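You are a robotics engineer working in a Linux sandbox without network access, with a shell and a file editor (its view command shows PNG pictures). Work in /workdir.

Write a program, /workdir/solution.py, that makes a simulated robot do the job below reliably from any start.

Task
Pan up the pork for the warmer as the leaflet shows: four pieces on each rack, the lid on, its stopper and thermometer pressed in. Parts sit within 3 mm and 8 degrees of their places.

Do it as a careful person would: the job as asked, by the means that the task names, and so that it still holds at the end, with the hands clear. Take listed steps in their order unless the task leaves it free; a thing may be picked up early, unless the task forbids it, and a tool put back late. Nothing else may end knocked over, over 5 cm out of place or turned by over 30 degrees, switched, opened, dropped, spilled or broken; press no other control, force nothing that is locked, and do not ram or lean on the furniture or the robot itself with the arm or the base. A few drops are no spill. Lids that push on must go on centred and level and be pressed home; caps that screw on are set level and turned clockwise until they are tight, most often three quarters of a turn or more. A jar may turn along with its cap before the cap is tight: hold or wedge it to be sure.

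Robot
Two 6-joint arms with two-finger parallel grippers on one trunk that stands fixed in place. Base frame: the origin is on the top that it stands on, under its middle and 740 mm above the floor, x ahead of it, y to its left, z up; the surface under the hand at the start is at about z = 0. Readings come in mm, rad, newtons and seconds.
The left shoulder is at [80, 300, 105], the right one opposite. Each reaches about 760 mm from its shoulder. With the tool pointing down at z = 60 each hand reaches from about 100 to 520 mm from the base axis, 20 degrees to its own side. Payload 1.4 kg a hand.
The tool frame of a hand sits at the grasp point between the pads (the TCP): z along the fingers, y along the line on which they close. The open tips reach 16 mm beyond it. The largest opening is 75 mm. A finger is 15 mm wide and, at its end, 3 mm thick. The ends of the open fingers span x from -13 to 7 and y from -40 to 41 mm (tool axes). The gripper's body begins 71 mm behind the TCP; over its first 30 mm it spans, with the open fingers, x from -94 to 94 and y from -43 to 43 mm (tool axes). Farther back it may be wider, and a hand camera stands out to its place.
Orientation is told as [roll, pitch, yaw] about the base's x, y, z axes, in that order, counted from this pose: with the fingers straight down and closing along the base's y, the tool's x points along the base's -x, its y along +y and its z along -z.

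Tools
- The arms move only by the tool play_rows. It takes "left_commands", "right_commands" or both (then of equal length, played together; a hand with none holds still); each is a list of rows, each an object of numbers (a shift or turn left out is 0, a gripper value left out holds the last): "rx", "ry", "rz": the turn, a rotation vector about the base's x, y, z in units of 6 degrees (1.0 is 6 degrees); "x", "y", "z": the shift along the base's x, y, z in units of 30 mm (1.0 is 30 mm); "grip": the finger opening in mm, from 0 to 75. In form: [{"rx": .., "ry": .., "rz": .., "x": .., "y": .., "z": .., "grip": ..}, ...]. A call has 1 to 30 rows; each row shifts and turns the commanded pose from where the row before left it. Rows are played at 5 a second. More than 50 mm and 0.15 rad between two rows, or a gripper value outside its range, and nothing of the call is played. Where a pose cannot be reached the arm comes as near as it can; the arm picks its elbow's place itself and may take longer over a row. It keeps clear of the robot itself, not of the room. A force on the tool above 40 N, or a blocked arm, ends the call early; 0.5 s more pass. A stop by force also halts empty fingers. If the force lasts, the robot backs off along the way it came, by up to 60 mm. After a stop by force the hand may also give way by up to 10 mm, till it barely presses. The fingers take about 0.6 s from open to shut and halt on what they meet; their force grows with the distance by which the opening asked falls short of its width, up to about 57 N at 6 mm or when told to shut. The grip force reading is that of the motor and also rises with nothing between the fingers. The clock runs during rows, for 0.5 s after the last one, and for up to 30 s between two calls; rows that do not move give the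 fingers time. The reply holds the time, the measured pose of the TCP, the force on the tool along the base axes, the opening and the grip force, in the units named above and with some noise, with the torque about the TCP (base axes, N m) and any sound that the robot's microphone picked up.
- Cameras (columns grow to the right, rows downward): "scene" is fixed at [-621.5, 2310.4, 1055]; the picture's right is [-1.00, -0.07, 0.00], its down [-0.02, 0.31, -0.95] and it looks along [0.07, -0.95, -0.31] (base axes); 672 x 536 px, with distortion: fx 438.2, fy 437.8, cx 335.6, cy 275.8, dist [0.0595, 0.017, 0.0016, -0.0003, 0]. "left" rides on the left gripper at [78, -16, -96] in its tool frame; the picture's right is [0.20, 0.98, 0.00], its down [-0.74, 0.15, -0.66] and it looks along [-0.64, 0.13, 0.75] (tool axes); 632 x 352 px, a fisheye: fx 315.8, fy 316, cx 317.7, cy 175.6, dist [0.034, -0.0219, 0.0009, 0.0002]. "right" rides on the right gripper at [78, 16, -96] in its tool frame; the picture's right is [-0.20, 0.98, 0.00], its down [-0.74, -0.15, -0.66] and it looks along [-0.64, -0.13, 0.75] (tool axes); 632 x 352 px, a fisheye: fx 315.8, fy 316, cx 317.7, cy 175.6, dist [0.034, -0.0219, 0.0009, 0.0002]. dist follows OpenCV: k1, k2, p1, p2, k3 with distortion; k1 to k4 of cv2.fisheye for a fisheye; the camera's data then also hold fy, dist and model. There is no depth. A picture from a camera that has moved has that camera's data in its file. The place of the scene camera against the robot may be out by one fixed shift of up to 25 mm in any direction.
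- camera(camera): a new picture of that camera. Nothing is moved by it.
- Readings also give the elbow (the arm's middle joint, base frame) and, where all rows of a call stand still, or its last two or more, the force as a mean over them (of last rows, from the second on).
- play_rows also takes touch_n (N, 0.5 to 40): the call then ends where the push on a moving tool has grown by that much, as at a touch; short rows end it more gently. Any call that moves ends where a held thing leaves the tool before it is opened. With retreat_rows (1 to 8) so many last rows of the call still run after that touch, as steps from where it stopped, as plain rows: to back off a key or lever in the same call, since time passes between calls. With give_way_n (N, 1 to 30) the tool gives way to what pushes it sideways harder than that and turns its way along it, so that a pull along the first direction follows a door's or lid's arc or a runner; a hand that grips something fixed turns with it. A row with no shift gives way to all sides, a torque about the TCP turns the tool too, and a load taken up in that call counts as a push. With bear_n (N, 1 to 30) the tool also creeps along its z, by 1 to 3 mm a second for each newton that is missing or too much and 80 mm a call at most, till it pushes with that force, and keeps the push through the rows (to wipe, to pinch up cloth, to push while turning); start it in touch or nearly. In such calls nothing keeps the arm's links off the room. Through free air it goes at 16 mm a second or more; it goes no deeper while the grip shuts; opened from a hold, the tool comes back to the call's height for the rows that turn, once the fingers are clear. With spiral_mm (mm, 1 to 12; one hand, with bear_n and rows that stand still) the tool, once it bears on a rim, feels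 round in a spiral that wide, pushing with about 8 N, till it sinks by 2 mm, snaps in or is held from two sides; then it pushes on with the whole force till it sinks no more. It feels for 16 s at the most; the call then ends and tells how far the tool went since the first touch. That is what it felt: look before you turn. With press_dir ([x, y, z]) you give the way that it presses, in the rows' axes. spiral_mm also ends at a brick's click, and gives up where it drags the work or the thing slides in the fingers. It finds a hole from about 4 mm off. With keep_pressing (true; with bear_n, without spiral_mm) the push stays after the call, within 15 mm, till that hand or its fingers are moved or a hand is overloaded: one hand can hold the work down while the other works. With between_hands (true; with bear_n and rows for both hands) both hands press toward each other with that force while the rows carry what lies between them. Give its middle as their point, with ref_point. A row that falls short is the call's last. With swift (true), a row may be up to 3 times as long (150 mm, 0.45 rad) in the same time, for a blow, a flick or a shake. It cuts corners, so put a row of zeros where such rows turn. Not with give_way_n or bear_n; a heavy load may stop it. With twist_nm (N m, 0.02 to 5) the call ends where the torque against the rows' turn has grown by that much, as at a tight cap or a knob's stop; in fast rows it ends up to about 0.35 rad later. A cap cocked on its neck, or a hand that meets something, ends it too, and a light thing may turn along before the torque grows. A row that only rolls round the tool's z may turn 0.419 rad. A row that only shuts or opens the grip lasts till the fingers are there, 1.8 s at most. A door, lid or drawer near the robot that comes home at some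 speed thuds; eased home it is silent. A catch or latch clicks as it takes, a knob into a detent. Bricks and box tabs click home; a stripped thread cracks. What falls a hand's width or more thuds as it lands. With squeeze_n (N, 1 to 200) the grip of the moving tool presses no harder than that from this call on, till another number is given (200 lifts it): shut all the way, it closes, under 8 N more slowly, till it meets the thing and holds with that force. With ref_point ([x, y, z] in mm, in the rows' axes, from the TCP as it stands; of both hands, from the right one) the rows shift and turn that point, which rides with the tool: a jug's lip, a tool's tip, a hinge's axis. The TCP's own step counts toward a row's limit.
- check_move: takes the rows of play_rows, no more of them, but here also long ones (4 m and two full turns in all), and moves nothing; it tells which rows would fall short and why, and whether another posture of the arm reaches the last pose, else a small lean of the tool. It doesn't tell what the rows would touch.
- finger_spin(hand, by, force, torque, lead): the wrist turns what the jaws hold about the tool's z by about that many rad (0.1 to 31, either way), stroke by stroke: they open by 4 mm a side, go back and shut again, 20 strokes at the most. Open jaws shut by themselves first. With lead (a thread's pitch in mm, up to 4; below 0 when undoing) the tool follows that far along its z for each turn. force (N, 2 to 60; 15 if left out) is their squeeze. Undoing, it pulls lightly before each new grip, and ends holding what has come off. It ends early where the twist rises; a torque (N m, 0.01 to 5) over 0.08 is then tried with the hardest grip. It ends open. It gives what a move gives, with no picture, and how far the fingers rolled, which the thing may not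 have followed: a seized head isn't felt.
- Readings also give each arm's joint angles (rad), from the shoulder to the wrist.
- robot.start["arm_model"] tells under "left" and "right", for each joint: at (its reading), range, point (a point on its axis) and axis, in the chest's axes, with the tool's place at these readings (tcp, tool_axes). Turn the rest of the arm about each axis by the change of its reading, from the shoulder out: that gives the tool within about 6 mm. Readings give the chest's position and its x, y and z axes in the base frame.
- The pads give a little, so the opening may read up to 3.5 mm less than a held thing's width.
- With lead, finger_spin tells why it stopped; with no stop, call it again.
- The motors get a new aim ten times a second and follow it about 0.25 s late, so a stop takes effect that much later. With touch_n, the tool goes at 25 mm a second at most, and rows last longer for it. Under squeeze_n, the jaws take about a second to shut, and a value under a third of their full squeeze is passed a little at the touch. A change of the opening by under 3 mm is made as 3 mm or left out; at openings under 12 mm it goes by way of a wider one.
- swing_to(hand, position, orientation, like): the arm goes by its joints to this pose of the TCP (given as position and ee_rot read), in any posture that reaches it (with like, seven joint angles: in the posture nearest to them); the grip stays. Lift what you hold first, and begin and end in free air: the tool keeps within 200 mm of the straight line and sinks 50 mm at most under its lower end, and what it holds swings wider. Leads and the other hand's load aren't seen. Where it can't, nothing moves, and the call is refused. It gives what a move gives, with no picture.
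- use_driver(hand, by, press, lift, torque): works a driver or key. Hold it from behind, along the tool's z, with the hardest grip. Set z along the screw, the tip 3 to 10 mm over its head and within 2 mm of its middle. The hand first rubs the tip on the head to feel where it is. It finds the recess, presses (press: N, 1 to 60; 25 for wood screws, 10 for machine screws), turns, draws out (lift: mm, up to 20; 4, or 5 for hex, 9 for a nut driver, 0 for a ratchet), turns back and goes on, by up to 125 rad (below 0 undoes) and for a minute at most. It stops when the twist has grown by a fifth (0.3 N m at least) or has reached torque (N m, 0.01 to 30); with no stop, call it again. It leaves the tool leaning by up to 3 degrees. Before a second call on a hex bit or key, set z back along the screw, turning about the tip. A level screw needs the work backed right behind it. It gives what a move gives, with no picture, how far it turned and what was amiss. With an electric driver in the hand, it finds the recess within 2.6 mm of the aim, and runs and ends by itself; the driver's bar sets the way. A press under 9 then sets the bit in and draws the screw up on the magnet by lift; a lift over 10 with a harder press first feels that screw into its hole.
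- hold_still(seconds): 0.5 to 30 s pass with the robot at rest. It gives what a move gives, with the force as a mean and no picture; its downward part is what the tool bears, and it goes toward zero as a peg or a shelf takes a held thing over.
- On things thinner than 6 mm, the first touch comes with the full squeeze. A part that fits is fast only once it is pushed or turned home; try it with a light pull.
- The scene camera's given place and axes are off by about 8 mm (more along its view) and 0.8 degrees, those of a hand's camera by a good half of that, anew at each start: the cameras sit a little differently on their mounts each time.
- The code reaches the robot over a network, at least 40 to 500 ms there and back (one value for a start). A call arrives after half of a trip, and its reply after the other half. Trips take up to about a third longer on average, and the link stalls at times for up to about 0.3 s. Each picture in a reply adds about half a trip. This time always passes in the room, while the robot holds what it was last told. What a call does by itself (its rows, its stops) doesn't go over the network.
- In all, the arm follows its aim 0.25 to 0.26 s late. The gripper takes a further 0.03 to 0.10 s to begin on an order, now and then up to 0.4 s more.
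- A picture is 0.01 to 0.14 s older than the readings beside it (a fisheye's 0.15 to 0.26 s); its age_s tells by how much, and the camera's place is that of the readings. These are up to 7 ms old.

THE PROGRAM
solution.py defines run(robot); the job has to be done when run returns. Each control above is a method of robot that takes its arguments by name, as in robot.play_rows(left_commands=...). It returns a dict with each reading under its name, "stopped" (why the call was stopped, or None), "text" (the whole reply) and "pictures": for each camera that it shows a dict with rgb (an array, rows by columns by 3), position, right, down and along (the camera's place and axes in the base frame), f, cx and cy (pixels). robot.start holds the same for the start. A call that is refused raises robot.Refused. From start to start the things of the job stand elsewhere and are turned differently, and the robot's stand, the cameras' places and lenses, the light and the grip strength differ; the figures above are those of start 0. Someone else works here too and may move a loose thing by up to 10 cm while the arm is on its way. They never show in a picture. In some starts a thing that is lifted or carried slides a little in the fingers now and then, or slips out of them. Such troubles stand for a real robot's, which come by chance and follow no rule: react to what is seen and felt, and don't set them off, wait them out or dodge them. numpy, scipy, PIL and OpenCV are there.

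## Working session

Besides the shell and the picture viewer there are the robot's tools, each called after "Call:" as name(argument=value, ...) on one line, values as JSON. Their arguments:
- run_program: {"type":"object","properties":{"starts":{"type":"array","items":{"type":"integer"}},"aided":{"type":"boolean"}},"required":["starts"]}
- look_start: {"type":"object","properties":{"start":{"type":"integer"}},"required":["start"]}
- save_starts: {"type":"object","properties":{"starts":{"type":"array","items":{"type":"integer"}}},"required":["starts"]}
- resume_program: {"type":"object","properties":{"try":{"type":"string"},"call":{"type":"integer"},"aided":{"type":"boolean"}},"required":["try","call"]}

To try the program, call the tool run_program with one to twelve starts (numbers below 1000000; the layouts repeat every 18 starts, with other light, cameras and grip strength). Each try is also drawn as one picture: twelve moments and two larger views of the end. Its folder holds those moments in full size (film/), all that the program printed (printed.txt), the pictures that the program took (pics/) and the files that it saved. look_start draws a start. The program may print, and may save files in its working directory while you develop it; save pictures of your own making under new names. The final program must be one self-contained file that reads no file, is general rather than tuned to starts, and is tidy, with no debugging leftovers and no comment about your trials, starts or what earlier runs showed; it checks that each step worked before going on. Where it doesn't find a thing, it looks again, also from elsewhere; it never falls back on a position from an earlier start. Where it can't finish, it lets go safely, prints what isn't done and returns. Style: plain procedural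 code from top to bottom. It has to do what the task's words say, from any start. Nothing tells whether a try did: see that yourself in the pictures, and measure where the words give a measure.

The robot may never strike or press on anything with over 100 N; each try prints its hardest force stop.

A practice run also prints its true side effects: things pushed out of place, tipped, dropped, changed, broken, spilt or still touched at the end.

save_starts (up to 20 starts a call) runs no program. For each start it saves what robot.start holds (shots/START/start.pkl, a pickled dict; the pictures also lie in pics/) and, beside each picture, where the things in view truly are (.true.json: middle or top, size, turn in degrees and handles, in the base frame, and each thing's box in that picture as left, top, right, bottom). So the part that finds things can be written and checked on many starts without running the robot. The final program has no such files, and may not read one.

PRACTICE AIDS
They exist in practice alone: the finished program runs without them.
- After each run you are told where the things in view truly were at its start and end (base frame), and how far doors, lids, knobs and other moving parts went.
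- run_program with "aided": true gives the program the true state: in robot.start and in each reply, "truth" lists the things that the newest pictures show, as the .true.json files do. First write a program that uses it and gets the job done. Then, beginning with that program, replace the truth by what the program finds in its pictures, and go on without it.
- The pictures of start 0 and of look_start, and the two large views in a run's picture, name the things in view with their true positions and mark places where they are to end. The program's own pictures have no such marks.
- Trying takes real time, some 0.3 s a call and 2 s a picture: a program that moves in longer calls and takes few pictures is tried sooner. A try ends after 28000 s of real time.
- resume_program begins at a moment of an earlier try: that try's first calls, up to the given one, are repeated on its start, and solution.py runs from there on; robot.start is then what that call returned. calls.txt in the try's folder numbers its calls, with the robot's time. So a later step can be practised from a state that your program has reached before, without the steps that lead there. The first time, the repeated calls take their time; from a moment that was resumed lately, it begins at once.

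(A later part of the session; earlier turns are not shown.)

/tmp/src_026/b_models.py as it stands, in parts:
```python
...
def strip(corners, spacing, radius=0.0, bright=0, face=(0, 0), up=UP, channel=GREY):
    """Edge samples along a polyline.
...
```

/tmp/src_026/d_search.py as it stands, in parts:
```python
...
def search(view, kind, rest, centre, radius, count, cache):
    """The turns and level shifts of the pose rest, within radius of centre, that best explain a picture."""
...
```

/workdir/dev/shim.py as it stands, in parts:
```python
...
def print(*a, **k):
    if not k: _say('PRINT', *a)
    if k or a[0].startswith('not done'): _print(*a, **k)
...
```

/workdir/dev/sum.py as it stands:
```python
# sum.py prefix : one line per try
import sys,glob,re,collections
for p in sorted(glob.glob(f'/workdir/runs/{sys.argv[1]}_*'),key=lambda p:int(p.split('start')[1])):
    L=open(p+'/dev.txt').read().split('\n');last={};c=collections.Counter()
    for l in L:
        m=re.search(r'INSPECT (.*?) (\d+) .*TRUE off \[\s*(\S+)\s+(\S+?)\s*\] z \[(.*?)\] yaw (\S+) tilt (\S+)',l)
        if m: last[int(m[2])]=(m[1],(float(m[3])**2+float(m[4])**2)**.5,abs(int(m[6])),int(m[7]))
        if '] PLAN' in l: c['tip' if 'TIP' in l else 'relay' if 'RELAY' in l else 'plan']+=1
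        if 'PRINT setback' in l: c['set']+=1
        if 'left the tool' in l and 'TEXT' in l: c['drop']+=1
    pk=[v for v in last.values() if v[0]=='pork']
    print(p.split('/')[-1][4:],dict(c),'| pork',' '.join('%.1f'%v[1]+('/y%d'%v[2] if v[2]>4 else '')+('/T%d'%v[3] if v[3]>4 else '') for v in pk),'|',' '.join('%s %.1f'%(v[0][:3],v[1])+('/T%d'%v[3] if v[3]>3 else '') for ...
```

Call:
run_program(starts=[209,210,211,212,213,214,215,216,217,218,219,220], aided=true)

```text
start 209: the program ran to its end; ended at 551 s after 287 calls; force stops 0; side effects: none; picture: runs/028_start209/film.png
truly, at the start (base frame, mm): small roaster pan middle [175.0, -4.0, 30.0], turned 96.0 degrees; low pan rack middle [227.0, 361.0, 21.0], turned -82.0 degrees; tall pan rack middle [446.0, 297.0, 47.0], turned -84.0 degrees; pork piece middle [285.0, -607.0, 20.0], turned -32.0 degrees; pork piece middle [194.0, -258.0, 32.0], turned 10.0 degrees; pork piece middle [600.0, -453.0, 20.0], turned -122.0 degrees; pork piece middle [274.0, -514.0, 38.0], turned -2.0 degrees; pork piece middle [410.0, -286.0, 38.0], turned -3.0 degrees; pork piece middle [257.0, -371.0, 38.0], turned 177.0 degrees; pork piece middle [453.0, -161.0, 20.0], turned -126.0 degrees; pork piece middle [456.0, -587.0, 29.0], turned -89.0 degrees; domed pan lid middle [637.0, -63.0, 57.0], turned 77.0 degrees; vent stopper middle [359.0, -217.0, 15.0], turned -55.0 degrees; pan thermometer middle [605.0, -285.0, 19.0], turned 43.0 degrees; cooling grate middle [342.0, -400.0, 9.0], turned -90.0 degrees; leaflet middle [655.0, 344.0, 133.0], turned -90.0 degrees
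truly, at the end (base frame, mm): small roaster pan middle [175.0, -4.0, 30.0], turned 96.0 degrees; low pan rack middle [227.0, 361.0, 21.0], turned -82.0 degrees; tall pan rack middle [446.0, 297.0, 47.0], turned -84.0 degrees; pork piece middle [285.0, -607.0, 20.0], turned -32.0 degrees; pork piece middle [194.0, -258.0, 32.0], turned 10.0 degrees; pork piece middle [600.0, -453.0, 20.0], turned -122.0 degrees; pork piece middle [274.0, -514.0, 38.0], turned -2.0 degrees; pork piece middle [410.0, -286.0, 38.0], turned -3.0 degrees; pork piece middle [257.0, -371.0, 38.0], turned 177.0 degrees; pork piece middle [453.0, -161.0, 20.0], turned -126.0 degrees; pork piece middle [456.0, -587.0, 29.0], turned -89.0 degrees; domed pan lid middle [173.0, -2.0, 112.0], turned 96.0 degrees; vent stopper middle [180.0, -75.0, 140.0], turned -135.0 degrees; pan thermometer middle [166.0, 71.0, 131.0], turned 146.0 degrees; cooling grate middle [342.0, -400.0, 9.0], turned -90.0 degrees

start 210: the program ran to its end; ended at 393 s after 199 calls; force stops 0; side effects: none; picture: runs/028_start210/film.png
truly, at the start (base frame, mm): small roaster pan middle [270.0, 257.0, 30.0], turned 80.0 degrees; low pan rack middle [140.0, 576.0, 21.0], turned 26.0 degrees; tall pan rack middle [437.0, 585.0, 47.0], turned -90.0 degrees; pork piece middle [196.0, 32.0, 33.0], turned 2.0 degrees; pork piece middle [154.0, -178.0, 22.0], turned -103.0 degrees; pork piece middle [521.0, -269.0, 22.0], turned 66.0 degrees; pork piece middle [410.0, 14.0, 38.0], turned -3.0 degrees; pork piece middle [410.0, -62.0, 38.0], turned 4.0 degrees; pork piece middle [360.0, -166.0, 38.0], turned 175.0 degrees; pork piece middle [345.0, -310.0, 20.0], turned 82.0 degrees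; domed pan lid middle [567.0, 236.0, 57.0], turned -98.0 degrees; vent stopper middle [576.0, 15.0, 15.0], turned -24.0 degrees; pan thermometer middle [614.0, -78.0, 19.0], turned 57.0 degrees; cooling grate middle [342.0, -100.0, 9.0], turned -90.0 degrees; leaflet middle [645.0, 640.0, 133.0], turned -95.0 degrees
truly, at the end (base frame, mm): small roaster pan middle [270.0, 257.0, 30.0], turned 80.0 degrees; low pan rack middle [140.0, 576.0, 21.0], turned 26.0 degrees; tall pan rack middle [437.0, 585.0, 47.0], turned -90.0 degrees; pork piece middle [196.0, 32.0, 33.0], turned 2.0 degrees; pork piece middle [176.0, -62.0, 27.0], turned -56.0 degrees; pork piece middle [521.0, -269.0, 22.0], turned 66.0 degrees; pork piece middle [410.0, 14.0, 38.0], turned -3.0 degrees; pork piece middle [410.0, -62.0, 38.0], turned 4.0 degrees; pork piece middle [360.0, -166.0, 38.0], turned 175.0 degrees; domed pan lid middle [272.0, 259.0, 112.0], turned -99.0 degrees; vent stopper middle [284.0, 331.0, 140.0], turned 16.0 degrees; pan thermometer middle [260.0, 186.0, 131.0], turned 125.0 degrees

start 211: the program ran to its end; ended at 586 s after 277 calls; force stops 0; side effects: none; picture: runs/028_start211/film.png
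truly, at the start (base frame, mm): small roaster pan middle [272.0, 167.0, 30.0], turned -89.0 degrees; low pan rack middle [94.0, 482.0, 21.0], turned 161.0 degrees; tall pan rack middle [386.0, 520.0, 47.0], turned -87.0 degrees; pork piece middle [208.0, -63.0, 38.0], turned 6.0 degrees; pork piece middle [236.0, -184.0, 38.0], turned 21.0 degrees; pork piece middle [370.0, -162.0, 38.0], turned 0.0 degrees; pork piece middle [375.0, -72.0, 38.0], turned -178.0 degrees; pork piece middle [487.0, -251.0, 20.0], turned 167.0 degrees; pork piece middle [383.0, -397.0, 20.0], turned 176.0 degrees; pork piece middle [326.0, -296.0, 38.0], turned -108.0 degrees; domed pan lid middle [497.0, 126.0, 57.0], turned -90.0 degrees; vent stopper middle [395.0, -304.0, 33.0], turned -90.0 degrees; pan thermometer middle [654.0, -22.0, 19.0], turned 39.0 degrees; cooling grate middle [292.0, -200.0, 9.0], turned -90.0 degrees; leaflet middle [596.0, 536.0, 133.0], turned -90.0 degrees
truly, at the end (base frame, mm): small roaster pan middle [272.0, 167.0, 30.0], turned -89.0 degrees; low pan rack middle [94.0, 482.0, 21.0], turned 161.0 degrees; tall pan rack middle [386.0, 520.0, 47.0], turned -87.0 degrees; pork piece middle [208.0, -63.0, 38.0], turned 6.0 degrees; pork piece middle [130.0, 104.0, 20.0], turned 102.0 degrees; pork piece middle [236.0, -184.0, 38.0], turned 21.0 degrees; pork piece middle [370.0, -162.0, 38.0], turned 0.0 degrees; pork piece middle [375.0, -72.0, 38.0], turned -178.0 degrees; pork piece middle [487.0, -251.0, 20.0], turned 167.0 degrees; pork piece middle [383.0, -397.0, 20.0], turned 176.0 degrees; pork piece middle [326.0, -296.0, 38.0], turned -108.0 degrees; domed pan lid middle [271.0, 167.0, 112.0], turned -89.0 degrees; pan thermometer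 middle [273.0, 94.0, 131.0], turned -124.0 degrees

start 212: the program ran to its end; ended at 441 s after 210 calls; force stops 0; side effects: none; picture: runs/028_start212/film.png
truly, at the start (base frame, mm): small roaster pan middle [267.0, 200.0, 30.0], turned -90.0 degrees; low pan rack middle [124.0, 498.0, 21.0], turned 14.0 degrees; tall pan rack middle [382.0, 530.0, 47.0], turned -86.0 degrees; pork piece middle [117.0, -33.0, 31.0], turned 145.0 degrees; pork piece middle [503.0, -244.0, 20.0], turned -119.0 degrees; pork piece middle [278.0, -361.0, 20.0], turned -66.0 degrees; pork piece middle [168.0, -166.0, 38.0], turned 153.0 degrees; pork piece middle [295.0, -17.0, 38.0], turned 156.0 degrees; pork piece middle [339.0, -104.0, 38.0], turned 5.0 degrees; pork piece middle [308.0, -179.0, 38.0], turned -161.0 degrees; pork piece middle [383.0, -303.0, 35.0], turned -109.0 degrees; domed pan lid middle [473.0, 188.0, 57.0], turned -91.0 degrees; vent stopper middle [580.0, -30.0, 15.0], turned -108.0 degrees; pan thermometer middle [487.0, -18.0, 26.0], turned -178.0 degrees; cooling grate middle [272.0, -143.0, 9.0], turned -89.0 degrees; leaflet middle [589.0, 580.0, 133.0], turned -92.0 degrees
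truly, at the end (base frame, mm): small roaster pan middle [267.0, 200.0, 30.0], turned -90.0 degrees; low pan rack middle [124.0, 498.0, 21.0], turned 14.0 degrees; tall pan rack middle [382.0, 530.0, 47.0], turned -86.0 degrees; pork piece middle [117.0, -33.0, 31.0], turned 145.0 degrees; pork piece middle [503.0, -244.0, 20.0], turned -119.0 degrees; pork piece middle [278.0, -361.0, 20.0], turned -66.0 degrees; pork piece middle [168.0, -166.0, 38.0], turned 153.0 degrees; pork piece middle [295.0, -17.0, 38.0], turned 156.0 degrees; pork piece middle [339.0, -104.0, 38.0], turned 5.0 degrees; pork piece middle [308.0, -179.0, 38.0], turned -161.0 degrees; domed pan lid middle [266.0, 200.0, 112.0], turned -89.0 degrees; vent stopper middle [265.0, 273.0, 140.0], turned -36.0 degrees; pan thermometer middle [267.0, 126.0, 131.0], turned 180.0 degrees

start 213: the program ran to its end; ended at 537 s after 243 calls; force stops 0; side effects: none; picture: runs/028_start213/film.png
truly, at the start (base frame, mm): small roaster pan middle [319.0, 239.0, 30.0], turned -90.0 degrees; low pan rack middle [115.0, 566.0, 21.0], turned 30.0 degrees; tall pan rack middle [432.0, 610.0, 47.0], turned -87.0 degrees; pork piece middle [176.0, -33.0, 38.0], turned -5.0 degrees; pork piece middle [580.0, -172.0, 20.0], turned 54.0 degrees; pork piece middle [229.0, -262.0, 32.0], turned 76.0 degrees; pork piece middle [138.0, 39.0, 31.0], turned -9.0 degrees; pork piece middle [361.0, 20.0, 38.0], turned -4.0 degrees; pork piece middle [359.0, -56.0, 38.0], turned 3.0 degrees; pork piece middle [357.0, -132.0, 38.0], turned -1.0 degrees; pork piece middle [381.0, -310.0, 20.0], turned 121.0 degrees; domed pan lid middle [563.0, 234.0, 57.0], turned -93.0 degrees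; vent stopper middle [322.0, -193.0, 33.0], turned 84.0 degrees; pan thermometer middle [537.0, -70.0, 23.0], turned -90.0 degrees; cooling grate middle [290.0, -92.0, 9.0], turned -91.0 degrees; leaflet middle [664.0, 640.0, 133.0], turned -90.0 degrees
truly, at the end (base frame, mm): small roaster pan middle [318.0, 239.0, 30.0], turned -90.0 degrees; low pan rack middle [115.0, 566.0, 21.0], turned 30.0 degrees; tall pan rack middle [432.0, 610.0, 47.0], turned -87.0 degrees; pork piece middle [176.0, -33.0, 38.0], turned -5.0 degrees; pork piece middle [580.0, -172.0, 20.0], turned 54.0 degrees; pork piece middle [229.0, -262.0, 32.0], turned 76.0 degrees; pork piece middle [138.0, 39.0, 31.0], turned -9.0 degrees; pork piece middle [361.0, 20.0, 38.0], turned -4.0 degrees; pork piece middle [359.0, -56.0, 38.0], turned 3.0 degrees; pork piece middle [357.0, -128.0, 38.0], turned 3.0 degrees; pork piece middle [381.0, -310.0, 20.0], turned 121.0 degrees; domed pan lid middle [317.0, 237.0, 112.0], turned -90.0 degrees; vent stopper middle [317.0, 311.0, 140.0], turned 55.0 degrees; pan thermometer middle [318.0, 164.0, 131.0], turned -139.0 degrees

start 214: the program ran to its end; ended at 355 s after 190 calls; force stops 0; side effects: none; picture: runs/028_start214/film.png
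truly, at the start (base frame, mm): small roaster pan middle [287.0, 252.0, 30.0], turned -89.0 degrees; low pan rack middle [186.0, 634.0, 21.0], turned 88.0 degrees; tall pan rack middle [430.0, 612.0, 47.0], turned -86.0 degrees; pork piece middle [120.0, -76.0, 20.0], turned -68.0 degrees; pork piece middle [487.0, -204.0, 20.0], turned 135.0 degrees; pork piece middle [219.0, -190.0, 38.0], turned 12.0 degrees; pork piece middle [352.0, 15.0, 38.0], turned 2.0 degrees; pork piece middle [359.0, -61.0, 38.0], turned 9.0 degrees; pork piece middle [395.0, -235.0, 38.0], turned -96.0 degrees; pork piece middle [260.0, -304.0, 22.0], turned 14.0 degrees; domed pan lid middle [594.0, 246.0, 57.0], turned 155.0 degrees; vent stopper middle [634.0, -79.0, 15.0], turned 127.0 degrees; pan thermometer middle [618.0, 14.0, 19.0], turned 59.0 degrees; cooling grate middle [295.0, -105.0, 9.0], turned -85.0 degrees; leaflet middle [640.0, 629.0, 133.0], turned -88.0 degrees
truly, at the end (base frame, mm): small roaster pan middle [287.0, 252.0, 30.0], turned -89.0 degrees; low pan rack middle [186.0, 634.0, 21.0], turned 88.0 degrees; tall pan rack middle [430.0, 612.0, 47.0], turned -86.0 degrees; pork piece middle [216.0, -90.0, 38.0], turned -121.0 degrees; pork piece middle [487.0, -204.0, 20.0], turned 135.0 degrees; pork piece middle [219.0, -190.0, 38.0], turned 12.0 degrees; pork piece middle [352.0, 15.0, 38.0], turned 2.0 degrees; pork piece middle [359.0, -61.0, 38.0], turned 9.0 degrees; pork piece middle [395.0, -235.0, 38.0], turned -96.0 degrees; pork piece middle [260.0, -304.0, 22.0], turned 14.0 degrees; domed pan lid middle [287.0, 252.0, 112.0], turned 91.0 degrees; vent stopper middle [288.0, 178.0, 140.0], turned 157.0 degrees; pan thermometer middle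 [286.0, 325.0, 131.0], turned 38.0 degrees

start 215: the program ran to its end; ended at 529 s after 256 calls; force stops 0; side effects: none; picture: runs/028_start215/film.png
truly, at the start (base frame, mm): small roaster pan middle [217.0, 78.0, 30.0], turned -97.0 degrees; low pan rack middle [164.0, 488.0, 21.0], turned 158.0 degrees; tall pan rack middle [437.0, 385.0, 47.0], turned -90.0 degrees; pork piece middle [321.0, -173.0, 38.0], turned -160.0 degrees; pork piece middle [180.0, -301.0, 20.0], turned 89.0 degrees; pork piece middle [287.0, -291.0, 38.0], turned 150.0 degrees; pork piece middle [243.0, -475.0, 31.0], turned 112.0 degrees; pork piece middle [553.0, -340.0, 20.0], turned 3.0 degrees; pork piece middle [410.0, -262.0, 38.0], turned 4.0 degrees; pork piece middle [410.0, -338.0, 38.0], turned 0.0 degrees; pork piece middle [407.0, -510.0, 20.0], turned 142.0 degrees; domed pan lid middle [569.0, 34.0, 57.0], turned -93.0 degrees; pan thermometer middle [673.0, -174.0, 19.0], turned -171.0 degrees; leaflet middle [637.0, 427.0, 133.0], turned -88.0 degrees; cooling grate middle [342.0, -300.0, 9.0], turned -90.0 degrees
truly, at the end (base frame, mm): small roaster pan middle [217.0, 78.0, 30.0], turned -97.0 degrees; low pan rack middle [164.0, 488.0, 21.0], turned 158.0 degrees; tall pan rack middle [437.0, 385.0, 47.0], turned -90.0 degrees; pork piece middle [321.0, -173.0, 38.0], turned -160.0 degrees; pork piece middle [180.0, -301.0, 20.0], turned 89.0 degrees; pork piece middle [287.0, -291.0, 38.0], turned 150.0 degrees; pork piece middle [243.0, -475.0, 31.0], turned 112.0 degrees; pork piece middle [553.0, -340.0, 20.0], turned 3.0 degrees; pork piece middle [410.0, -262.0, 38.0], turned 4.0 degrees; pork piece middle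 [410.0, -338.0, 38.0], turned 0.0 degrees; pork piece middle [407.0, -510.0, 20.0], turned 142.0 degrees; domed pan lid middle [215.0, 77.0, 112.0], turned -97.0 degrees; vent stopper middle [224.0, 150.0, 140.0], turned -161.0 degrees; pan thermometer middle [207.0, 4.0, 131.0], turned -37.0 degrees; cooling grate middle [342.0, -300.0, 9.0], turned -90.0 degrees

start 216: the program ran to its end; ended at 441 s after 216 calls; force stops 0; side effects: none; picture: runs/028_start216/film.png
truly, at the start (base frame, mm): small roaster pan middle [322.0, 311.0, 30.0], turned 178.0 degrees; low pan rack middle [93.0, 589.0, 21.0], turned 66.0 degrees; tall pan rack middle [427.0, 593.0, 47.0], turned -95.0 degrees; pork piece middle [273.0, 111.0, 20.0], turned 32.0 degrees; pork piece middle [232.0, -60.0, 38.0], turned 20.0 degrees; pork piece middle [328.0, -310.0, 20.0], turned 170.0 degrees; pork piece middle [406.0, -16.0, 38.0], turned 124.0 degrees; pork piece middle [630.0, -56.0, 20.0], turned 136.0 degrees; pork piece middle [469.0, -287.0, 29.0], turned -88.0 degrees; pork piece middle [219.0, -235.0, 38.0], turned -117.0 degrees; pork piece middle [535.0, -161.0, 20.0], turned -12.0 degrees; domed pan lid middle [635.0, 196.0, 57.0], turned 81.0 degrees; vent stopper middle [394.0, -203.0, 33.0], turned 7.0 degrees; pan thermometer middle [537.0, -70.0, 23.0], turned -90.0 degrees; cooling grate middle [342.0, -100.0, 9.0], turned -90.0 degrees; leaflet middle [648.0, 627.0, 133.0], turned -87.0 degrees
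truly, at the end (base frame, mm): small roaster pan middle [322.0, 311.0, 30.0], turned 178.0 degrees; low pan rack middle [93.0, 589.0, 21.0], turned 66.0 degrees; tall pan rack middle [427.0, 593.0, 47.0], turned -95.0 degrees; pork piece middle [273.0, 111.0, 20.0], turned 32.0 degrees; pork piece middle [406.0, -16.0, 38.0], turned 124.0 degrees; pork piece middle [630.0, -56.0, 20.0], turned 136.0 degrees; pork piece middle [469.0, -287.0, 29.0], turned -88.0 degrees; pork piece middle [219.0, -235.0, 38.0], turned -117.0 degrees; pork piece middle [535.0, -161.0, 20.0], turned -12.0 degrees; domed pan lid middle [320.0, 311.0, 112.0], turned 178.0 degrees; vent stopper middle [394.0, 308.0, 140.0], turned 34.0 degrees; pan thermometer middle [247.0, 313.0, 131.0], turned -11.0 degrees

start 217: the program ran to its end; ended at 384 s after 194 calls; force stops 0; side effects: none; picture: runs/028_start217/film.png
truly, at the start (base frame, mm): small roaster pan middle [317.0, 250.0, 30.0], turned -90.0 degrees; low pan rack middle [176.0, 571.0, 21.0], turned 155.0 degrees; tall pan rack middle [437.0, 587.0, 47.0], turned -88.0 degrees; pork piece middle [180.0, 18.0, 20.0], turned -90.0 degrees; pork piece middle [274.0, -62.0, 38.0], turned -4.0 degrees; pork piece middle [401.0, -198.0, 38.0], turned -146.0 degrees; pork piece middle [231.0, -313.0, 22.0], turned -23.0 degrees; pork piece middle [385.0, 43.0, 38.0], turned -17.0 degrees; pork piece middle [634.0, 5.0, 20.0], turned -145.0 degrees; pork piece middle [397.0, -99.0, 38.0], turned 9.0 degrees; pork piece middle [359.0, -311.0, 20.0], turned -96.0 degrees; domed pan lid middle [596.0, 309.0, 57.0], turned -179.0 degrees; vent stopper middle [507.0, -172.0, 15.0], turned -7.0 degrees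; pan thermometer middle [572.0, 112.0, 19.0], turned 47.0 degrees; cooling grate middle [342.0, -100.0, 9.0], turned -90.0 degrees; leaflet middle [631.0, 645.0, 133.0], turned -91.0 degrees
truly, at the end (base frame, mm): small roaster pan middle [317.0, 250.0, 30.0], turned -90.0 degrees; low pan rack middle [176.0, 571.0, 21.0], turned 155.0 degrees; tall pan rack middle [437.0, 587.0, 47.0], turned -88.0 degrees; pork piece middle [180.0, 18.0, 20.0], turned -90.0 degrees; pork piece middle [274.0, -62.0, 38.0], turned -4.0 degrees; pork piece middle [231.0, -313.0, 22.0], turned -23.0 degrees; pork piece middle [385.0, 43.0, 38.0], turned -17.0 degrees; pork piece middle [634.0, 5.0, 20.0], turned -145.0 degrees; pork piece middle [397.0, -99.0, 38.0], turned 9.0 degrees; pork piece middle [359.0, -311.0, 20.0], turned -96.0 degrees; domed pan lid middle [317.0, 251.0, 112.0], turned 90.0 degrees; pan thermometer middle [317.0, 324.0, 131.0], turned -26.0 degrees

start 218: the program ran to its end; ended at 635 s after 321 calls; force stops 0; side effects: none; picture: runs/028_start218/film.png
truly, at the start (base frame, mm): small roaster pan middle [231.0, 231.0, 30.0], turned -89.0 degrees; low pan rack middle [161.0, 592.0, 21.0], turned 101.0 degrees; tall pan rack middle [356.0, 559.0, 47.0], turned -86.0 degrees; pork piece middle [226.0, 16.0, 38.0], turned 3.0 degrees; pork piece middle [121.0, -15.0, 20.0], turned -97.0 degrees; pork piece middle [364.0, -295.0, 20.0], turned -31.0 degrees; pork piece middle [193.0, -193.0, 38.0], turned -33.0 degrees; pork piece middle [362.0, 15.0, 38.0], turned -3.0 degrees; pork piece middle [573.0, -45.0, 20.0], turned 138.0 degrees; pork piece middle [361.0, -137.0, 38.0], turned 0.0 degrees; pork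 piece middle [361.0, -213.0, 38.0], turned 3.0 degrees; domed pan lid middle [542.0, 223.0, 57.0], turned -17.0 degrees; vent stopper middle [516.0, 34.0, 15.0], turned 171.0 degrees; pan thermometer middle [569.0, -146.0, 19.0], turned 153.0 degrees; cooling grate middle [293.0, -98.0, 9.0], turned -90.0 degrees; leaflet middle [587.0, 615.0, 133.0], turned -87.0 degrees
truly, at the end (base frame, mm): small roaster pan middle [231.0, 231.0, 30.0], turned -89.0 degrees; low pan rack middle [161.0, 592.0, 21.0], turned 101.0 degrees; tall pan rack middle [356.0, 559.0, 47.0], turned -86.0 degrees; pork piece middle [226.0, 16.0, 38.0], turned 3.0 degrees; pork piece middle [121.0, -15.0, 20.0], turned -97.0 degrees; pork piece middle [193.0, -193.0, 38.0], turned -33.0 degrees; pork piece middle [362.0, 15.0, 38.0], turned -3.0 degrees; pork piece middle [573.0, -45.0, 20.0], turned 138.0 degrees; pork piece middle [361.0, -137.0, 38.0], turned 0.0 degrees; domed pan lid middle [231.0, 233.0, 112.0], turned -89.0 degrees; vent stopper middle [229.0, 307.0, 140.0], turned -175.0 degrees; pan thermometer middle [233.0, 160.0, 131.0], turned -153.0 degrees

start 219: the program ran to its end; ended at 414 s after 186 calls; force stops 0; side effects: none; picture: runs/028_start219/film.png
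truly, at the start (base frame, mm): small roaster pan middle [335.0, 254.0, 30.0], turned -91.0 degrees; low pan rack middle [180.0, 555.0, 21.0], turned -176.0 degrees; tall pan rack middle [432.0, 616.0, 47.0], turned -91.0 degrees; pork piece middle [304.0, -1.0, 38.0], turned -45.0 degrees; pork piece middle [255.0, -124.0, 38.0], turned 53.0 degrees; pork piece middle [268.0, -290.0, 20.0], turned 174.0 degrees; pork piece middle [274.0, -214.0, 38.0], turned -2.0 degrees; pork piece middle [409.0, -304.0, 20.0], turned -9.0 degrees; pork piece middle [184.0, 94.0, 20.0], turned 93.0 degrees; pork piece middle [410.0, -138.0, 38.0], turned 0.0 degrees; pork piece middle [534.0, -223.0, 20.0], turned 132.0 degrees; domed pan lid middle [549.0, 248.0, 57.0], turned -86.0 degrees; vent stopper middle [411.0, 36.0, 33.0], turned -29.0 degrees; pan thermometer middle [719.0, -25.0, 19.0], turned -122.0 degrees; cooling grate middle [342.0, -100.0, 9.0], turned -90.0 degrees; leaflet middle [663.0, 645.0, 133.0], turned -91.0 degrees
truly, at the end (base frame, mm): small roaster pan middle [335.0, 254.0, 30.0], turned -91.0 degrees; low pan rack middle [180.0, 555.0, 21.0], turned -176.0 degrees; tall pan rack middle [432.0, 616.0, 47.0], turned -91.0 degrees; pork piece middle [409.0, -304.0, 20.0], turned -9.0 degrees; pork piece middle [184.0, 94.0, 20.0], turned 93.0 degrees; pork piece middle [410.0, -138.0, 38.0], turned 0.0 degrees; pork piece middle [534.0, -223.0, 20.0], turned 132.0 degrees; domed pan lid middle [335.0, 254.0, 112.0], turned -91.0 degrees; vent stopper middle [336.0, 327.0, 140.0], turned -6.0 degrees; pan thermometer middle [747.0, -100.0, 19.0], turned -120.0 degrees
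not done: thermometer on the lid

start 220: the program ran to its end; ended at 334 s after 152 calls; force stops 0; side effects: none; picture: runs/028_start220/film.png
truly, at the start (base frame, mm): small roaster pan middle [318.0, 266.0, 30.0], turned -92.0 degrees; low pan rack middle [205.0, 690.0, 21.0], turned -110.0 degrees; tall pan rack middle [432.0, 593.0, 47.0], turned -82.0 degrees; pork piece middle [256.0, 10.0, 38.0], turned 9.0 degrees; pork piece middle [264.0, -65.0, 38.0], turned 2.0 degrees; pork piece middle [253.0, -211.0, 38.0], turned -179.0 degrees; pork piece middle [391.0, 25.0, 38.0], turned 3.0 degrees; pork piece middle [399.0, -51.0, 38.0], turned 10.0 degrees; pork piece middle [419.0, -156.0, 38.0], turned 151.0 degrees; pork piece middle [385.0, -306.0, 20.0], turned -8.0 degrees; domed pan lid middle [534.0, 250.0, 57.0], turned -93.0 degrees; vent stopper middle [612.0, 28.0, 15.0], turned -97.0 degrees; pan thermometer middle [660.0, -154.0, 19.0], turned -102.0 degrees; cooling grate middle [335.0, -96.0, 9.0], turned -84.0 degrees; leaflet middle [661.0, 640.0, 133.0], turned -90.0 degrees
truly, at the end (base frame, mm): small roaster pan middle [318.0, 266.0, 30.0], turned -92.0 degrees; low pan rack middle [205.0, 690.0, 21.0], turned -110.0 degrees; tall pan rack middle [432.0, 593.0, 47.0], turned -82.0 degrees; pork piece middle [256.0, 10.0, 38.0], turned 9.0 degrees; pork piece middle [264.0, -65.0, 38.0], turned 2.0 degrees; pork piece middle [253.0, -211.0, 38.0], turned -179.0 degrees; pork piece middle [391.0, 25.0, 38.0], turned 3.0 degrees; pork piece middle [399.0, -51.0, 38.0], turned 10.0 degrees; pork piece middle [419.0, -156.0, 38.0], turned 151.0 degrees; pork piece middle [385.0, -306.0, 20.0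], turned -8.0 degrees; domed pan lid middle [318.0, 265.0, 112.0], turned -92.0 degrees; vent stopper middle [788.0, 238.0, 12.0], turned 81.0 degrees; pan thermometer middle [660.0, -154.0, 19.0], turned -102.0 degrees
not done: stopper on the lid
not done: thermometer on the lid
```

```bash
cd /workdir; for s in 219 220; do echo == $s; grep -E "PLAN|PLACED|PRINT|TEXT|FOLLOW|INSPECT|REST|CLEARING|DROP|END" runs/028_start$s/dev.txt | cut -c1-220 | tail -32; done
```

```text
== 219
[78 190s] PLAN left stopper 15 [414.  43.  20.] -> [339. 335. 125.]  cost 1.4 lean 24 tilt -0 true 0 cpu 88
[88 208s] DROP stopper
[89 210s] PRINT setback: the stopper has slipped
[93 214s]   FOLLOW stopper 15 True [ 9.3 71.8 -0.5] err [ 2.1 -1.   1.9] yaw 0.0 tilt 105/105
[95 218s]   REST stopper err [ 2.5 -0.9  1.5] yaw 0.0 tilt 103/105
[95 218s] INSPECT stopper 15 err [22.8 16.1 -0.8] yaw 0.0 tilt 0/0 => err [ 2.5 -0.9  1.5] yaw 0.0 tilt 103/105
[95 218s] PLAN right stopper 15 [445. 131.  17.] -> [ 120. -213.    8.] RELAY cost 11.4 lean 44 tilt 10 true 105 cpu 94
[123 271s]   REST stopper err [ 0.8 -3.8  1.1] yaw 0.0 tilt 55/47
[123 271s] INSPECT stopper 15 err [ 1.5 -4.3  1.1] yaw 0.0 tilt 59/47 => err [ 0.8 -3.8  1.1] yaw 0.0 tilt 55/47
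[123 271s] PLAN left stopper 15 [ 123. -212.    6.] -> [338. 334. 125.]  cost 3.2 lean 52 tilt 52 true 47 cpu 98
[152 328s]   TEXT None | ['heard: snap'] [[0.8, 1.2, 15.4]]
[157 334s] PLACED stopper [0.5 0.2 0.4] TRUE off [ 0.5 -0.5] z [125.0, 154.0] yaw 85 tilt 0
[161 341s] INSPECT lid 4 err [ 1.1 -0.4 -0.6] yaw -0.2 tilt 1/0 => err [ 0.9 -0.1 -0.4] yaw -0.1 tilt 1/0 [1.3 0.4 0.9] TRUE off [0. 0.] z [55.0, 168.0] yaw 1 tilt 0
[163 347s] INSPECT stopper 15 err [-0.3 -0.5  1.1] yaw 0.0 tilt 1/0 => err [ 0.3 -0.9  0.8] yaw 0.0 tilt 1/0 [0.2 0.4 0.7] TRUE off [ 0.5 -0.5] z [125.0, 154.0] yaw 85 tilt 0
[168 361s]   REST thermometer err [-1.7 -2.6  2.1] yaw -0.0 tilt 1/0
[168 361s] INSPECT thermometer 16 err [-1.6 -3.   2.6] yaw -0.0 tilt 6/0 => err [-1.7 -2.6  2.1] yaw -0.0 tilt 1/0
[168 361s] PLAN right thermometer 16 [719. -19.   2.] -> [ 102. -118.    2.] RELAY cost 14.7 lean 57 tilt -15 true 0 cpu 109
[178 387s] DROP thermometer
[179 388s] PRINT setback: the thermometer has slipped
[183 396s]   FOLLOW thermometer 16 True [ 54.6 -36.   38.1] err [-3.  -1.   0.1] yaw -0.0 tilt 179/180
[185 400s]   REST thermometer err [-1.5 -1.4  0.6] yaw -0.0 tilt 179/180
[185 400s] INSPECT thermometer 16 err [-29.4 -40.    0. ] yaw -0.0 tilt 0/0 => err [-1.5 -1.4  0.6] yaw -0.0 tilt 179/180
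[185 400s] CLEARING thermometer 0
[185 400s] CLEARING thermometer 0
[185 400s] CLEARING thermometer 0
[185 400s] CLEARING thermometer 0
[185 400s] CLEARING thermometer 0
[185 400s] CLEARING thermometer 0
[185 400s] PRINT lid on the pan: off by 1.1 mm and 1 degrees
[185 400s] PRINT stopper on the lid: off by 0.2 mm and 1 degrees
[185 400s] PRINT not done: thermometer on the lid
[186 414s] END real 825 s, cpu 119 s
== 220
[44 108s] INSPECT pan 0 err [ 0.7 -0.2 -0.1] yaw 0.1 tilt 0/0 => err [ 0.2 -0.3 -0. ] yaw 0.1 tilt 0/0
[46 116s] INSPECT lid 4 err [-0.2 -0.1 -0.9] yaw 0.2 tilt 0/0 => err [-0.2  0.3 -1. ] yaw 0.2 tilt 0/0
[46 116s] PLAN left lid 4 [528. 250.  -0.] -> [312. 267.  55.]  cost 0.8 lean 28 tilt 28 true 0 cpu 84
[69 166s] PLACED lid [1.7 1.  1.6] TRUE off [-1. -0.] z [55.0, 168.0] yaw 0 tilt 0
[73 176s] INSPECT lid 4 err [-2.   1.7 -2. ] yaw -0.4 tilt 2/0 => err [-1.4  1.6 -1.2] yaw 0.0 tilt 1/0 [2.3 0.1 1.5] TRUE off [-1. -0.] z [55.0, 168.0] yaw 0 tilt 0
[77 182s]   REST stopper err [0.9 0.8 1.4] yaw -0.0 tilt 1/0
[77 182s] INSPECT stopper 15 err [0.6 1.3 2. ] yaw -0.0 tilt 1/0 => err [0.9 0.8 1.4] yaw -0.0 tilt 1/0
[77 182s] PLAN left stopper 15 [606.  28.   2.] -> [317. 341. 125.]  cost 2.8 lean 41 tilt 0 true 0 cpu 90
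[79 189s]   FOLLOW stopper 15 True [-3.2 68.8 14.7] err [0.  1.6 1.3] yaw 0.0 tilt 104/105
[83 199s]   REST stopper err [1.1 1.5 0.6] yaw 0.0 tilt 107/105
[83 199s] INSPECT stopper 15 err [0.  1.6 1.3] yaw 0.0 tilt 104/105 => err [1.1 1.5 0.6] yaw 0.0 tilt 107/105
[83 199s] PLAN left stopper 15 [603.  96.  17.] -> [525. 120.   8.] RELAY cost 15.7 lean 21 tilt -21 true 105 cpu 99
[92 215s]   TEXT stopped in row 6 (left hand): the held thing left the tool; the commanded pose is now the measured one | [] [[1.4, -0.2, -0.5]]
[92 215s] PRINT setback: the left arm was stopped: stopped in row 6 (left hand): the held thing left the tool; the commanded pose is now the measured one
[96 219s]   FOLLOW stopper 15 False [0. 0. 0.] err [-195.6 -130.8    2.2] yaw -0.0 tilt 0/59
[98 222s]   FOLLOW stopper 15 False [0. 0. 0.] err [-195.6 -130.8    2.2] yaw -0.0 tilt 0/59
[100 227s]   FOLLOW stopper 15 False [0. 0. 0.] err [-195.6 -130.8    2.2] yaw -0.0 tilt 0/59
[102 232s]   FOLLOW stopper 15 False [0. 0. 0.] err [-195.6 -130.8    2.2] yaw -0.0 tilt 0/59
[104 234s]   FOLLOW stopper 15 False [0. 0. 0.] err [-195.6 -130.8    2.2] yaw -0.0 tilt 0/59
[146 307s] INSPECT stopper 15 err [-13.7  20.6   2.2] yaw 0.0 tilt 0/105 => no truth
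[150 322s]   REST stopper err [-3.2 -3.8  0.7] yaw 0.0 tilt 55/59
[150 322s] INSPECT stopper 15 no truth => err [-3.2 -3.8  0.7] yaw 0.0 tilt 55/59
[150 322s] CLEARING stopper 0
[150 322s] CLEARING stopper 0
[150 322s] CLEARING stopper 0
[150 322s] CLEARING stopper 0
[150 322s] CLEARING stopper 0
[150 322s] CLEARING stopper 0
[150 322s] PRINT lid on the pan: off by 2.4 mm and 1 degrees
[150 322s] PRINT not done: stopper on the lid
[150 322s] PRINT not done: thermometer on the lid
[152 334s] END real 762 s, cpu 108 s
```

```bash
cd /workdir; OMP_NUM_THREADS=1 python3 dev/sum.py 028 | cut -c1-260
```

```text
start209 {'plan': 5, 'set': 4, 'relay': 4} | pork  | lid 2.8 sto 0.5 the 0.2 | 287 551s]  955 s, cpu 131 s
start210 {'plan': 5, 'set': 2} | pork  | lid 2.8 sto 0.6 the 0.6 | 199 393s]  827 s, cpu 112 s
start211 {'plan': 7, 'set': 4, 'relay': 4} | pork  | lid 1.0 sto 0.7 the 1.0 | 277 586s]  995 s, cpu 163 s
start212 {'plan': 5, 'set': 2} | pork  | lid 1.0 sto 2.3 the 1.8 | 210 441s]  839 s, cpu 102 s
start213 {'plan': 6, 'set': 4, 'relay': 3} | pork  | lid 2.8 sto 0.9 the 0.8 | 243 537s]  989 s, cpu 156 s
start214 {'plan': 5, 'set': 2} | pork  | lid 0.0 sto 0.5 the 0.5 | 190 355s]  758 s, cpu 97 s
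start215 {'plan': 9, 'drop': 2, 'set': 7} | pork  | lid 2.2 sto 0.1 the 0.7 | 256 529s]  902 s, cpu 121 s
start216 {'plan': 5, 'set': 2, 'relay': 1} | pork  | lid 2.0 sto 1.7 the 0.8 | 216 441s]  836 s, cpu 112 s
start217 {'plan': 5, 'set': 2} | pork  | lid 1.0 sto 0.6 the 0.5 | 194 384s]  804 s, cpu 108 s
start218 {'plan': 6, 'relay': 3, 'set': 7, 'drop': 1} | pork  | lid 2.0 sto 0.6 the 0.6 | 321 634s]  1134 s, cpu 213 s
start219 {'plan': 3, 'set': 2, 'relay': 2} | pork  | lid 0.0 sto 0.7 | 186 414s]  825 s, cpu 119 s
start220 {'plan': 2, 'relay': 1, 'drop': 1, 'set': 1} | pork  | lid 1.0 | 152 334s]  762 s, cpu 108 s
```

```bash
cd /workdir; dev/f.sh 028_start220 77 97 | cut -c1-220; sed -n '/^STOPPER/,/^THERMOMETER/p' src/b_models.py; cat dev/pv.py; sed -n 85,97p runs/028_start220/calls.txt | cut -c1-250
```

```text
[77 182s]   look sto:1.0/0.93/1 hol:0.4/0.71/3 | stopper True err [0.8 0.9 1.5] yaw -0.0 tilt 1/0
[77 182s]   REST stopper err [0.9 0.8 1.4] yaw -0.0 tilt 1/0
[77 182s] INSPECT stopper 15 err [0.6 1.3 2. ] yaw -0.0 tilt 1/0 => err [0.9 0.8 1.4] yaw -0.0 tilt 1/0
[77 182s] PLAN left stopper 15 [606.  28.   2.] -> [317. 341. 125.]  cost 2.8 lean 41 tilt 0 true 0 cpu 90
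[79 189s]   FOLLOW stopper 15 True [-3.2 68.8 14.7] err [0.  1.6 1.3] yaw 0.0 tilt 104/105
[79 189s]   look sto!:1.0/0.00/0 the:1.0/0.53/7 hol:0.7/0.61/10 sto:1.0/0.79/0 | stopper True err [0.  1.6 1.3] yaw 0.0 tilt 104/105
[81 197s]   look sto:1.0/0.58/4 | stopper True err [1.  1.5 0.7] yaw 0.0 tilt 106/105
[83 199s]   look sto:1.0/0.74/1 | stopper True err [1.  1.6 0.7] yaw 0.0 tilt 106/105
[83 199s]   REST stopper err [1.1 1.5 0.6] yaw 0.0 tilt 107/105
[83 199s] INSPECT stopper 15 err [0.  1.6 1.3] yaw 0.0 tilt 104/105 => err [1.1 1.5 0.6] yaw 0.0 tilt 107/105
[83 199s] PLAN left stopper 15 [603.  96.  17.] -> [525. 120.   8.] RELAY cost 15.7 lean 21 tilt -21 true 105 cpu 99
[85 206s]   look sto:0.9/0.65/3 hol:0.4/0.70/3 | stopper True err [1.9 0.7 0.5] yaw 0.0 tilt 107/105
[88 210s]   look sto:0.8/0.70/5 hol!:0.3/0.30/4 | None
[89 212s]   settle 1  [ 2.2 -1.2  6.8] [ 0.8 -0.2  0. ] 0.5 deg [0.6, -0.1, 0.2]
[90 213s]   grip (0, 200) 21.0 54.7
[92 215s]   TEXT stopped in row 6 (left hand): the held thing left the tool; the commanded pose is now the measured one | [] [[1.4, -0.2, -0.5]]
[92 215s] PRINT setback: the left arm was stopped: stopped in row 6 (left hand): the held thing left the tool; the commanded pose is now the measured one
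[92 215s] RECOVER <run_path>.Setback: the left arm was stopped: stopped in row 6 (left hand): the held thing left the tool; the commanded pose is now the measured one
[94 218s]   grip (31,) 31.0 0.0
[96 219s]   FOLLOW stopper 15 False [0. 0. 0.] err [-195.6 -130.8    2.2] yaw -0.0 tilt 0/59
[96 219s]   look sto!:1.0/0.00/0 hol:0.4/0.63/1 | stopper False err [-195.6 -130.8    2.2] yaw -0.0 tilt 0/59
STOPPER = model("stopper", [slab(5.3, 5.3, 5.3, 0, 8), slab(13, 13, 13, 8, 12), slab(8.5, 8.5, 8.5, 12, 28.5)],
                bodies=[lathe((4.7, 0), (5.4, 1), (5.4, 7.9)), lathe((13, 7.9), (13, 10.9), (7.7, 13)),
                        lathe((7.7, 13), (8.7, 25.9), (7.3, 27.9))],
                toppled=(47, 106), channel=RED, spacing=1.5, period=0.0)
THERMOMETER = model("thermometer",
# pv.py run calls... : raw pictures of these camera calls
from snap import *
import sys
ims=[]
for a in sys.argv[1:]:
    if 'start' in a: run=a;continue
    h,d,f=snaps(run)[int(a)]
    ims.append(label(cv2.resize(cv2.imread(f),None,fx=1.5,fy=1.5,interpolation=cv2.INTER_CUBIC),a))
grid(ims,2)
85 206.6 s camera
86 208.3 s play_rows
87 210.3 s play_rows
88 210.3 s camera
89 211.6 s play_rows
90 212.6 s play_rows
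91 213.8 s play_rows
92 215.4 s play_rows
93 216.5 s hold_still
94 217.5 s play_rows
95 219.4 s play_rows
96 219.5 s camera
97 222.1 s play_rows
```

View /workdir/runs/028_start220/film.png

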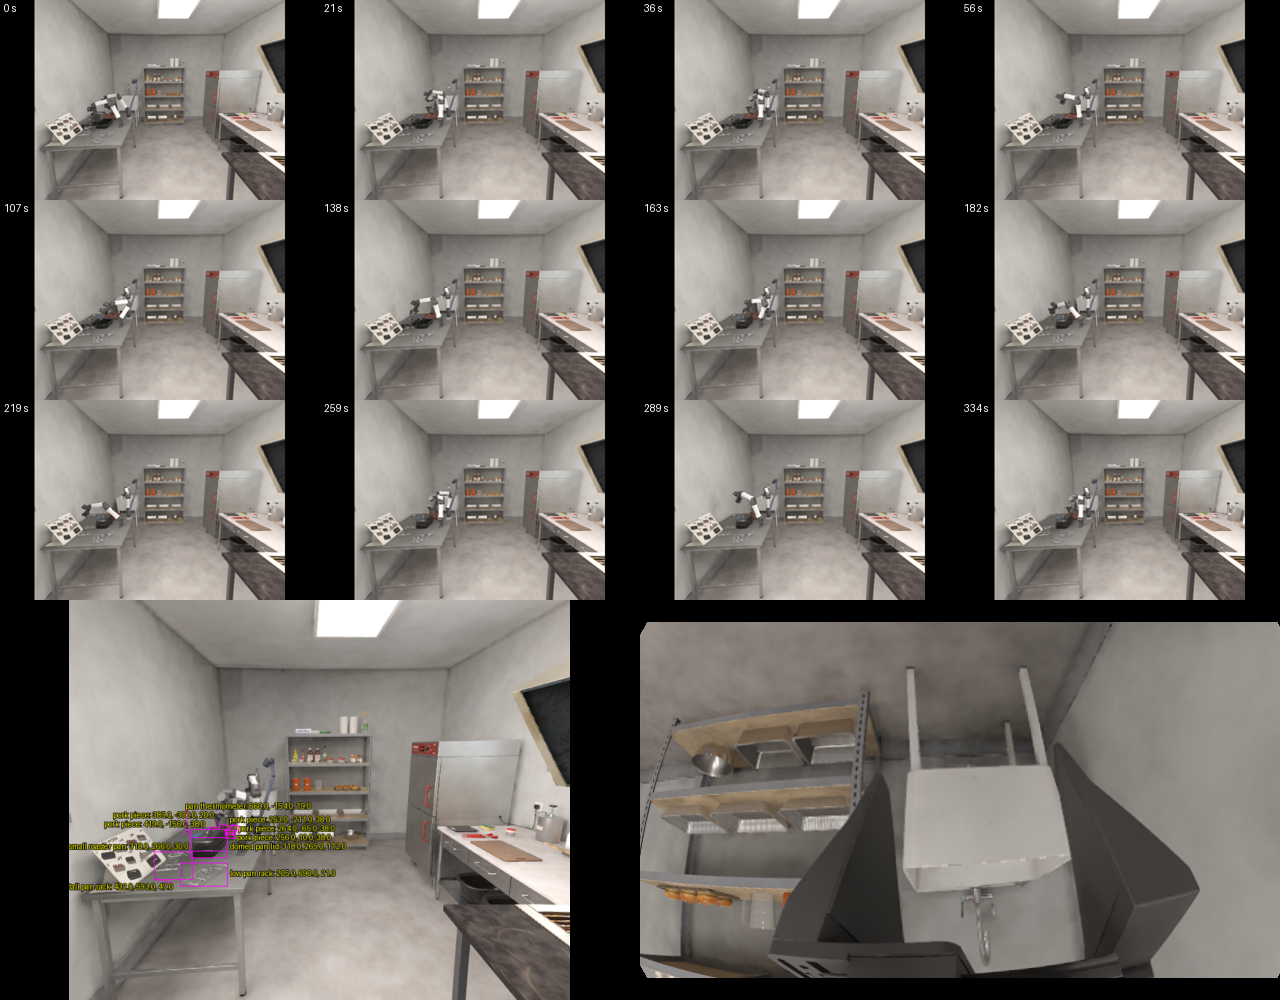

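```bash
cd /workdir; OMP_NUM_THREADS=1 python3 dev/pv.py 028_start220 83 88 96 150; grep -h -B3 -A6 -E "grip \(0, 200\)" /dev/null; python3 - <<'EOF'
import re,glob
for f in sorted(glob.glob('/workdir/runs/*/dev.txt')):
    L=open(f).read().split('\n');plan=None
    for i,l in enumerate(L):
        if ' PLAN ' in l: plan=l
        m=re.search(r'grip \(0, (\d+)\) ([\d.]+)',l)
        if m and plan and 'stopper' in plan:
            t=re.search(r'true (\d+)',plan)
            rest=[]
            for k in L[i+1:i+60]:
                if ' PLAN ' in k: break
                if 'PRINT setback' in k or 'DROP' in k: rest.append(k.split(']')[1].strip()[:70])
            if (t and int(t[1])>20) or float(m[2])>17.5 or float(m[2])<14: print(f.split('/')[-2],re.search(r'cost.*true \w+',plan)[0],'w',m[2],rest[:1])
            plan=None
EOF
```

```text
Traceback (most recent call last):
  File "<stdin>", line 13, in <module>
TypeError: 'NoneType' object is not subscriptable
```

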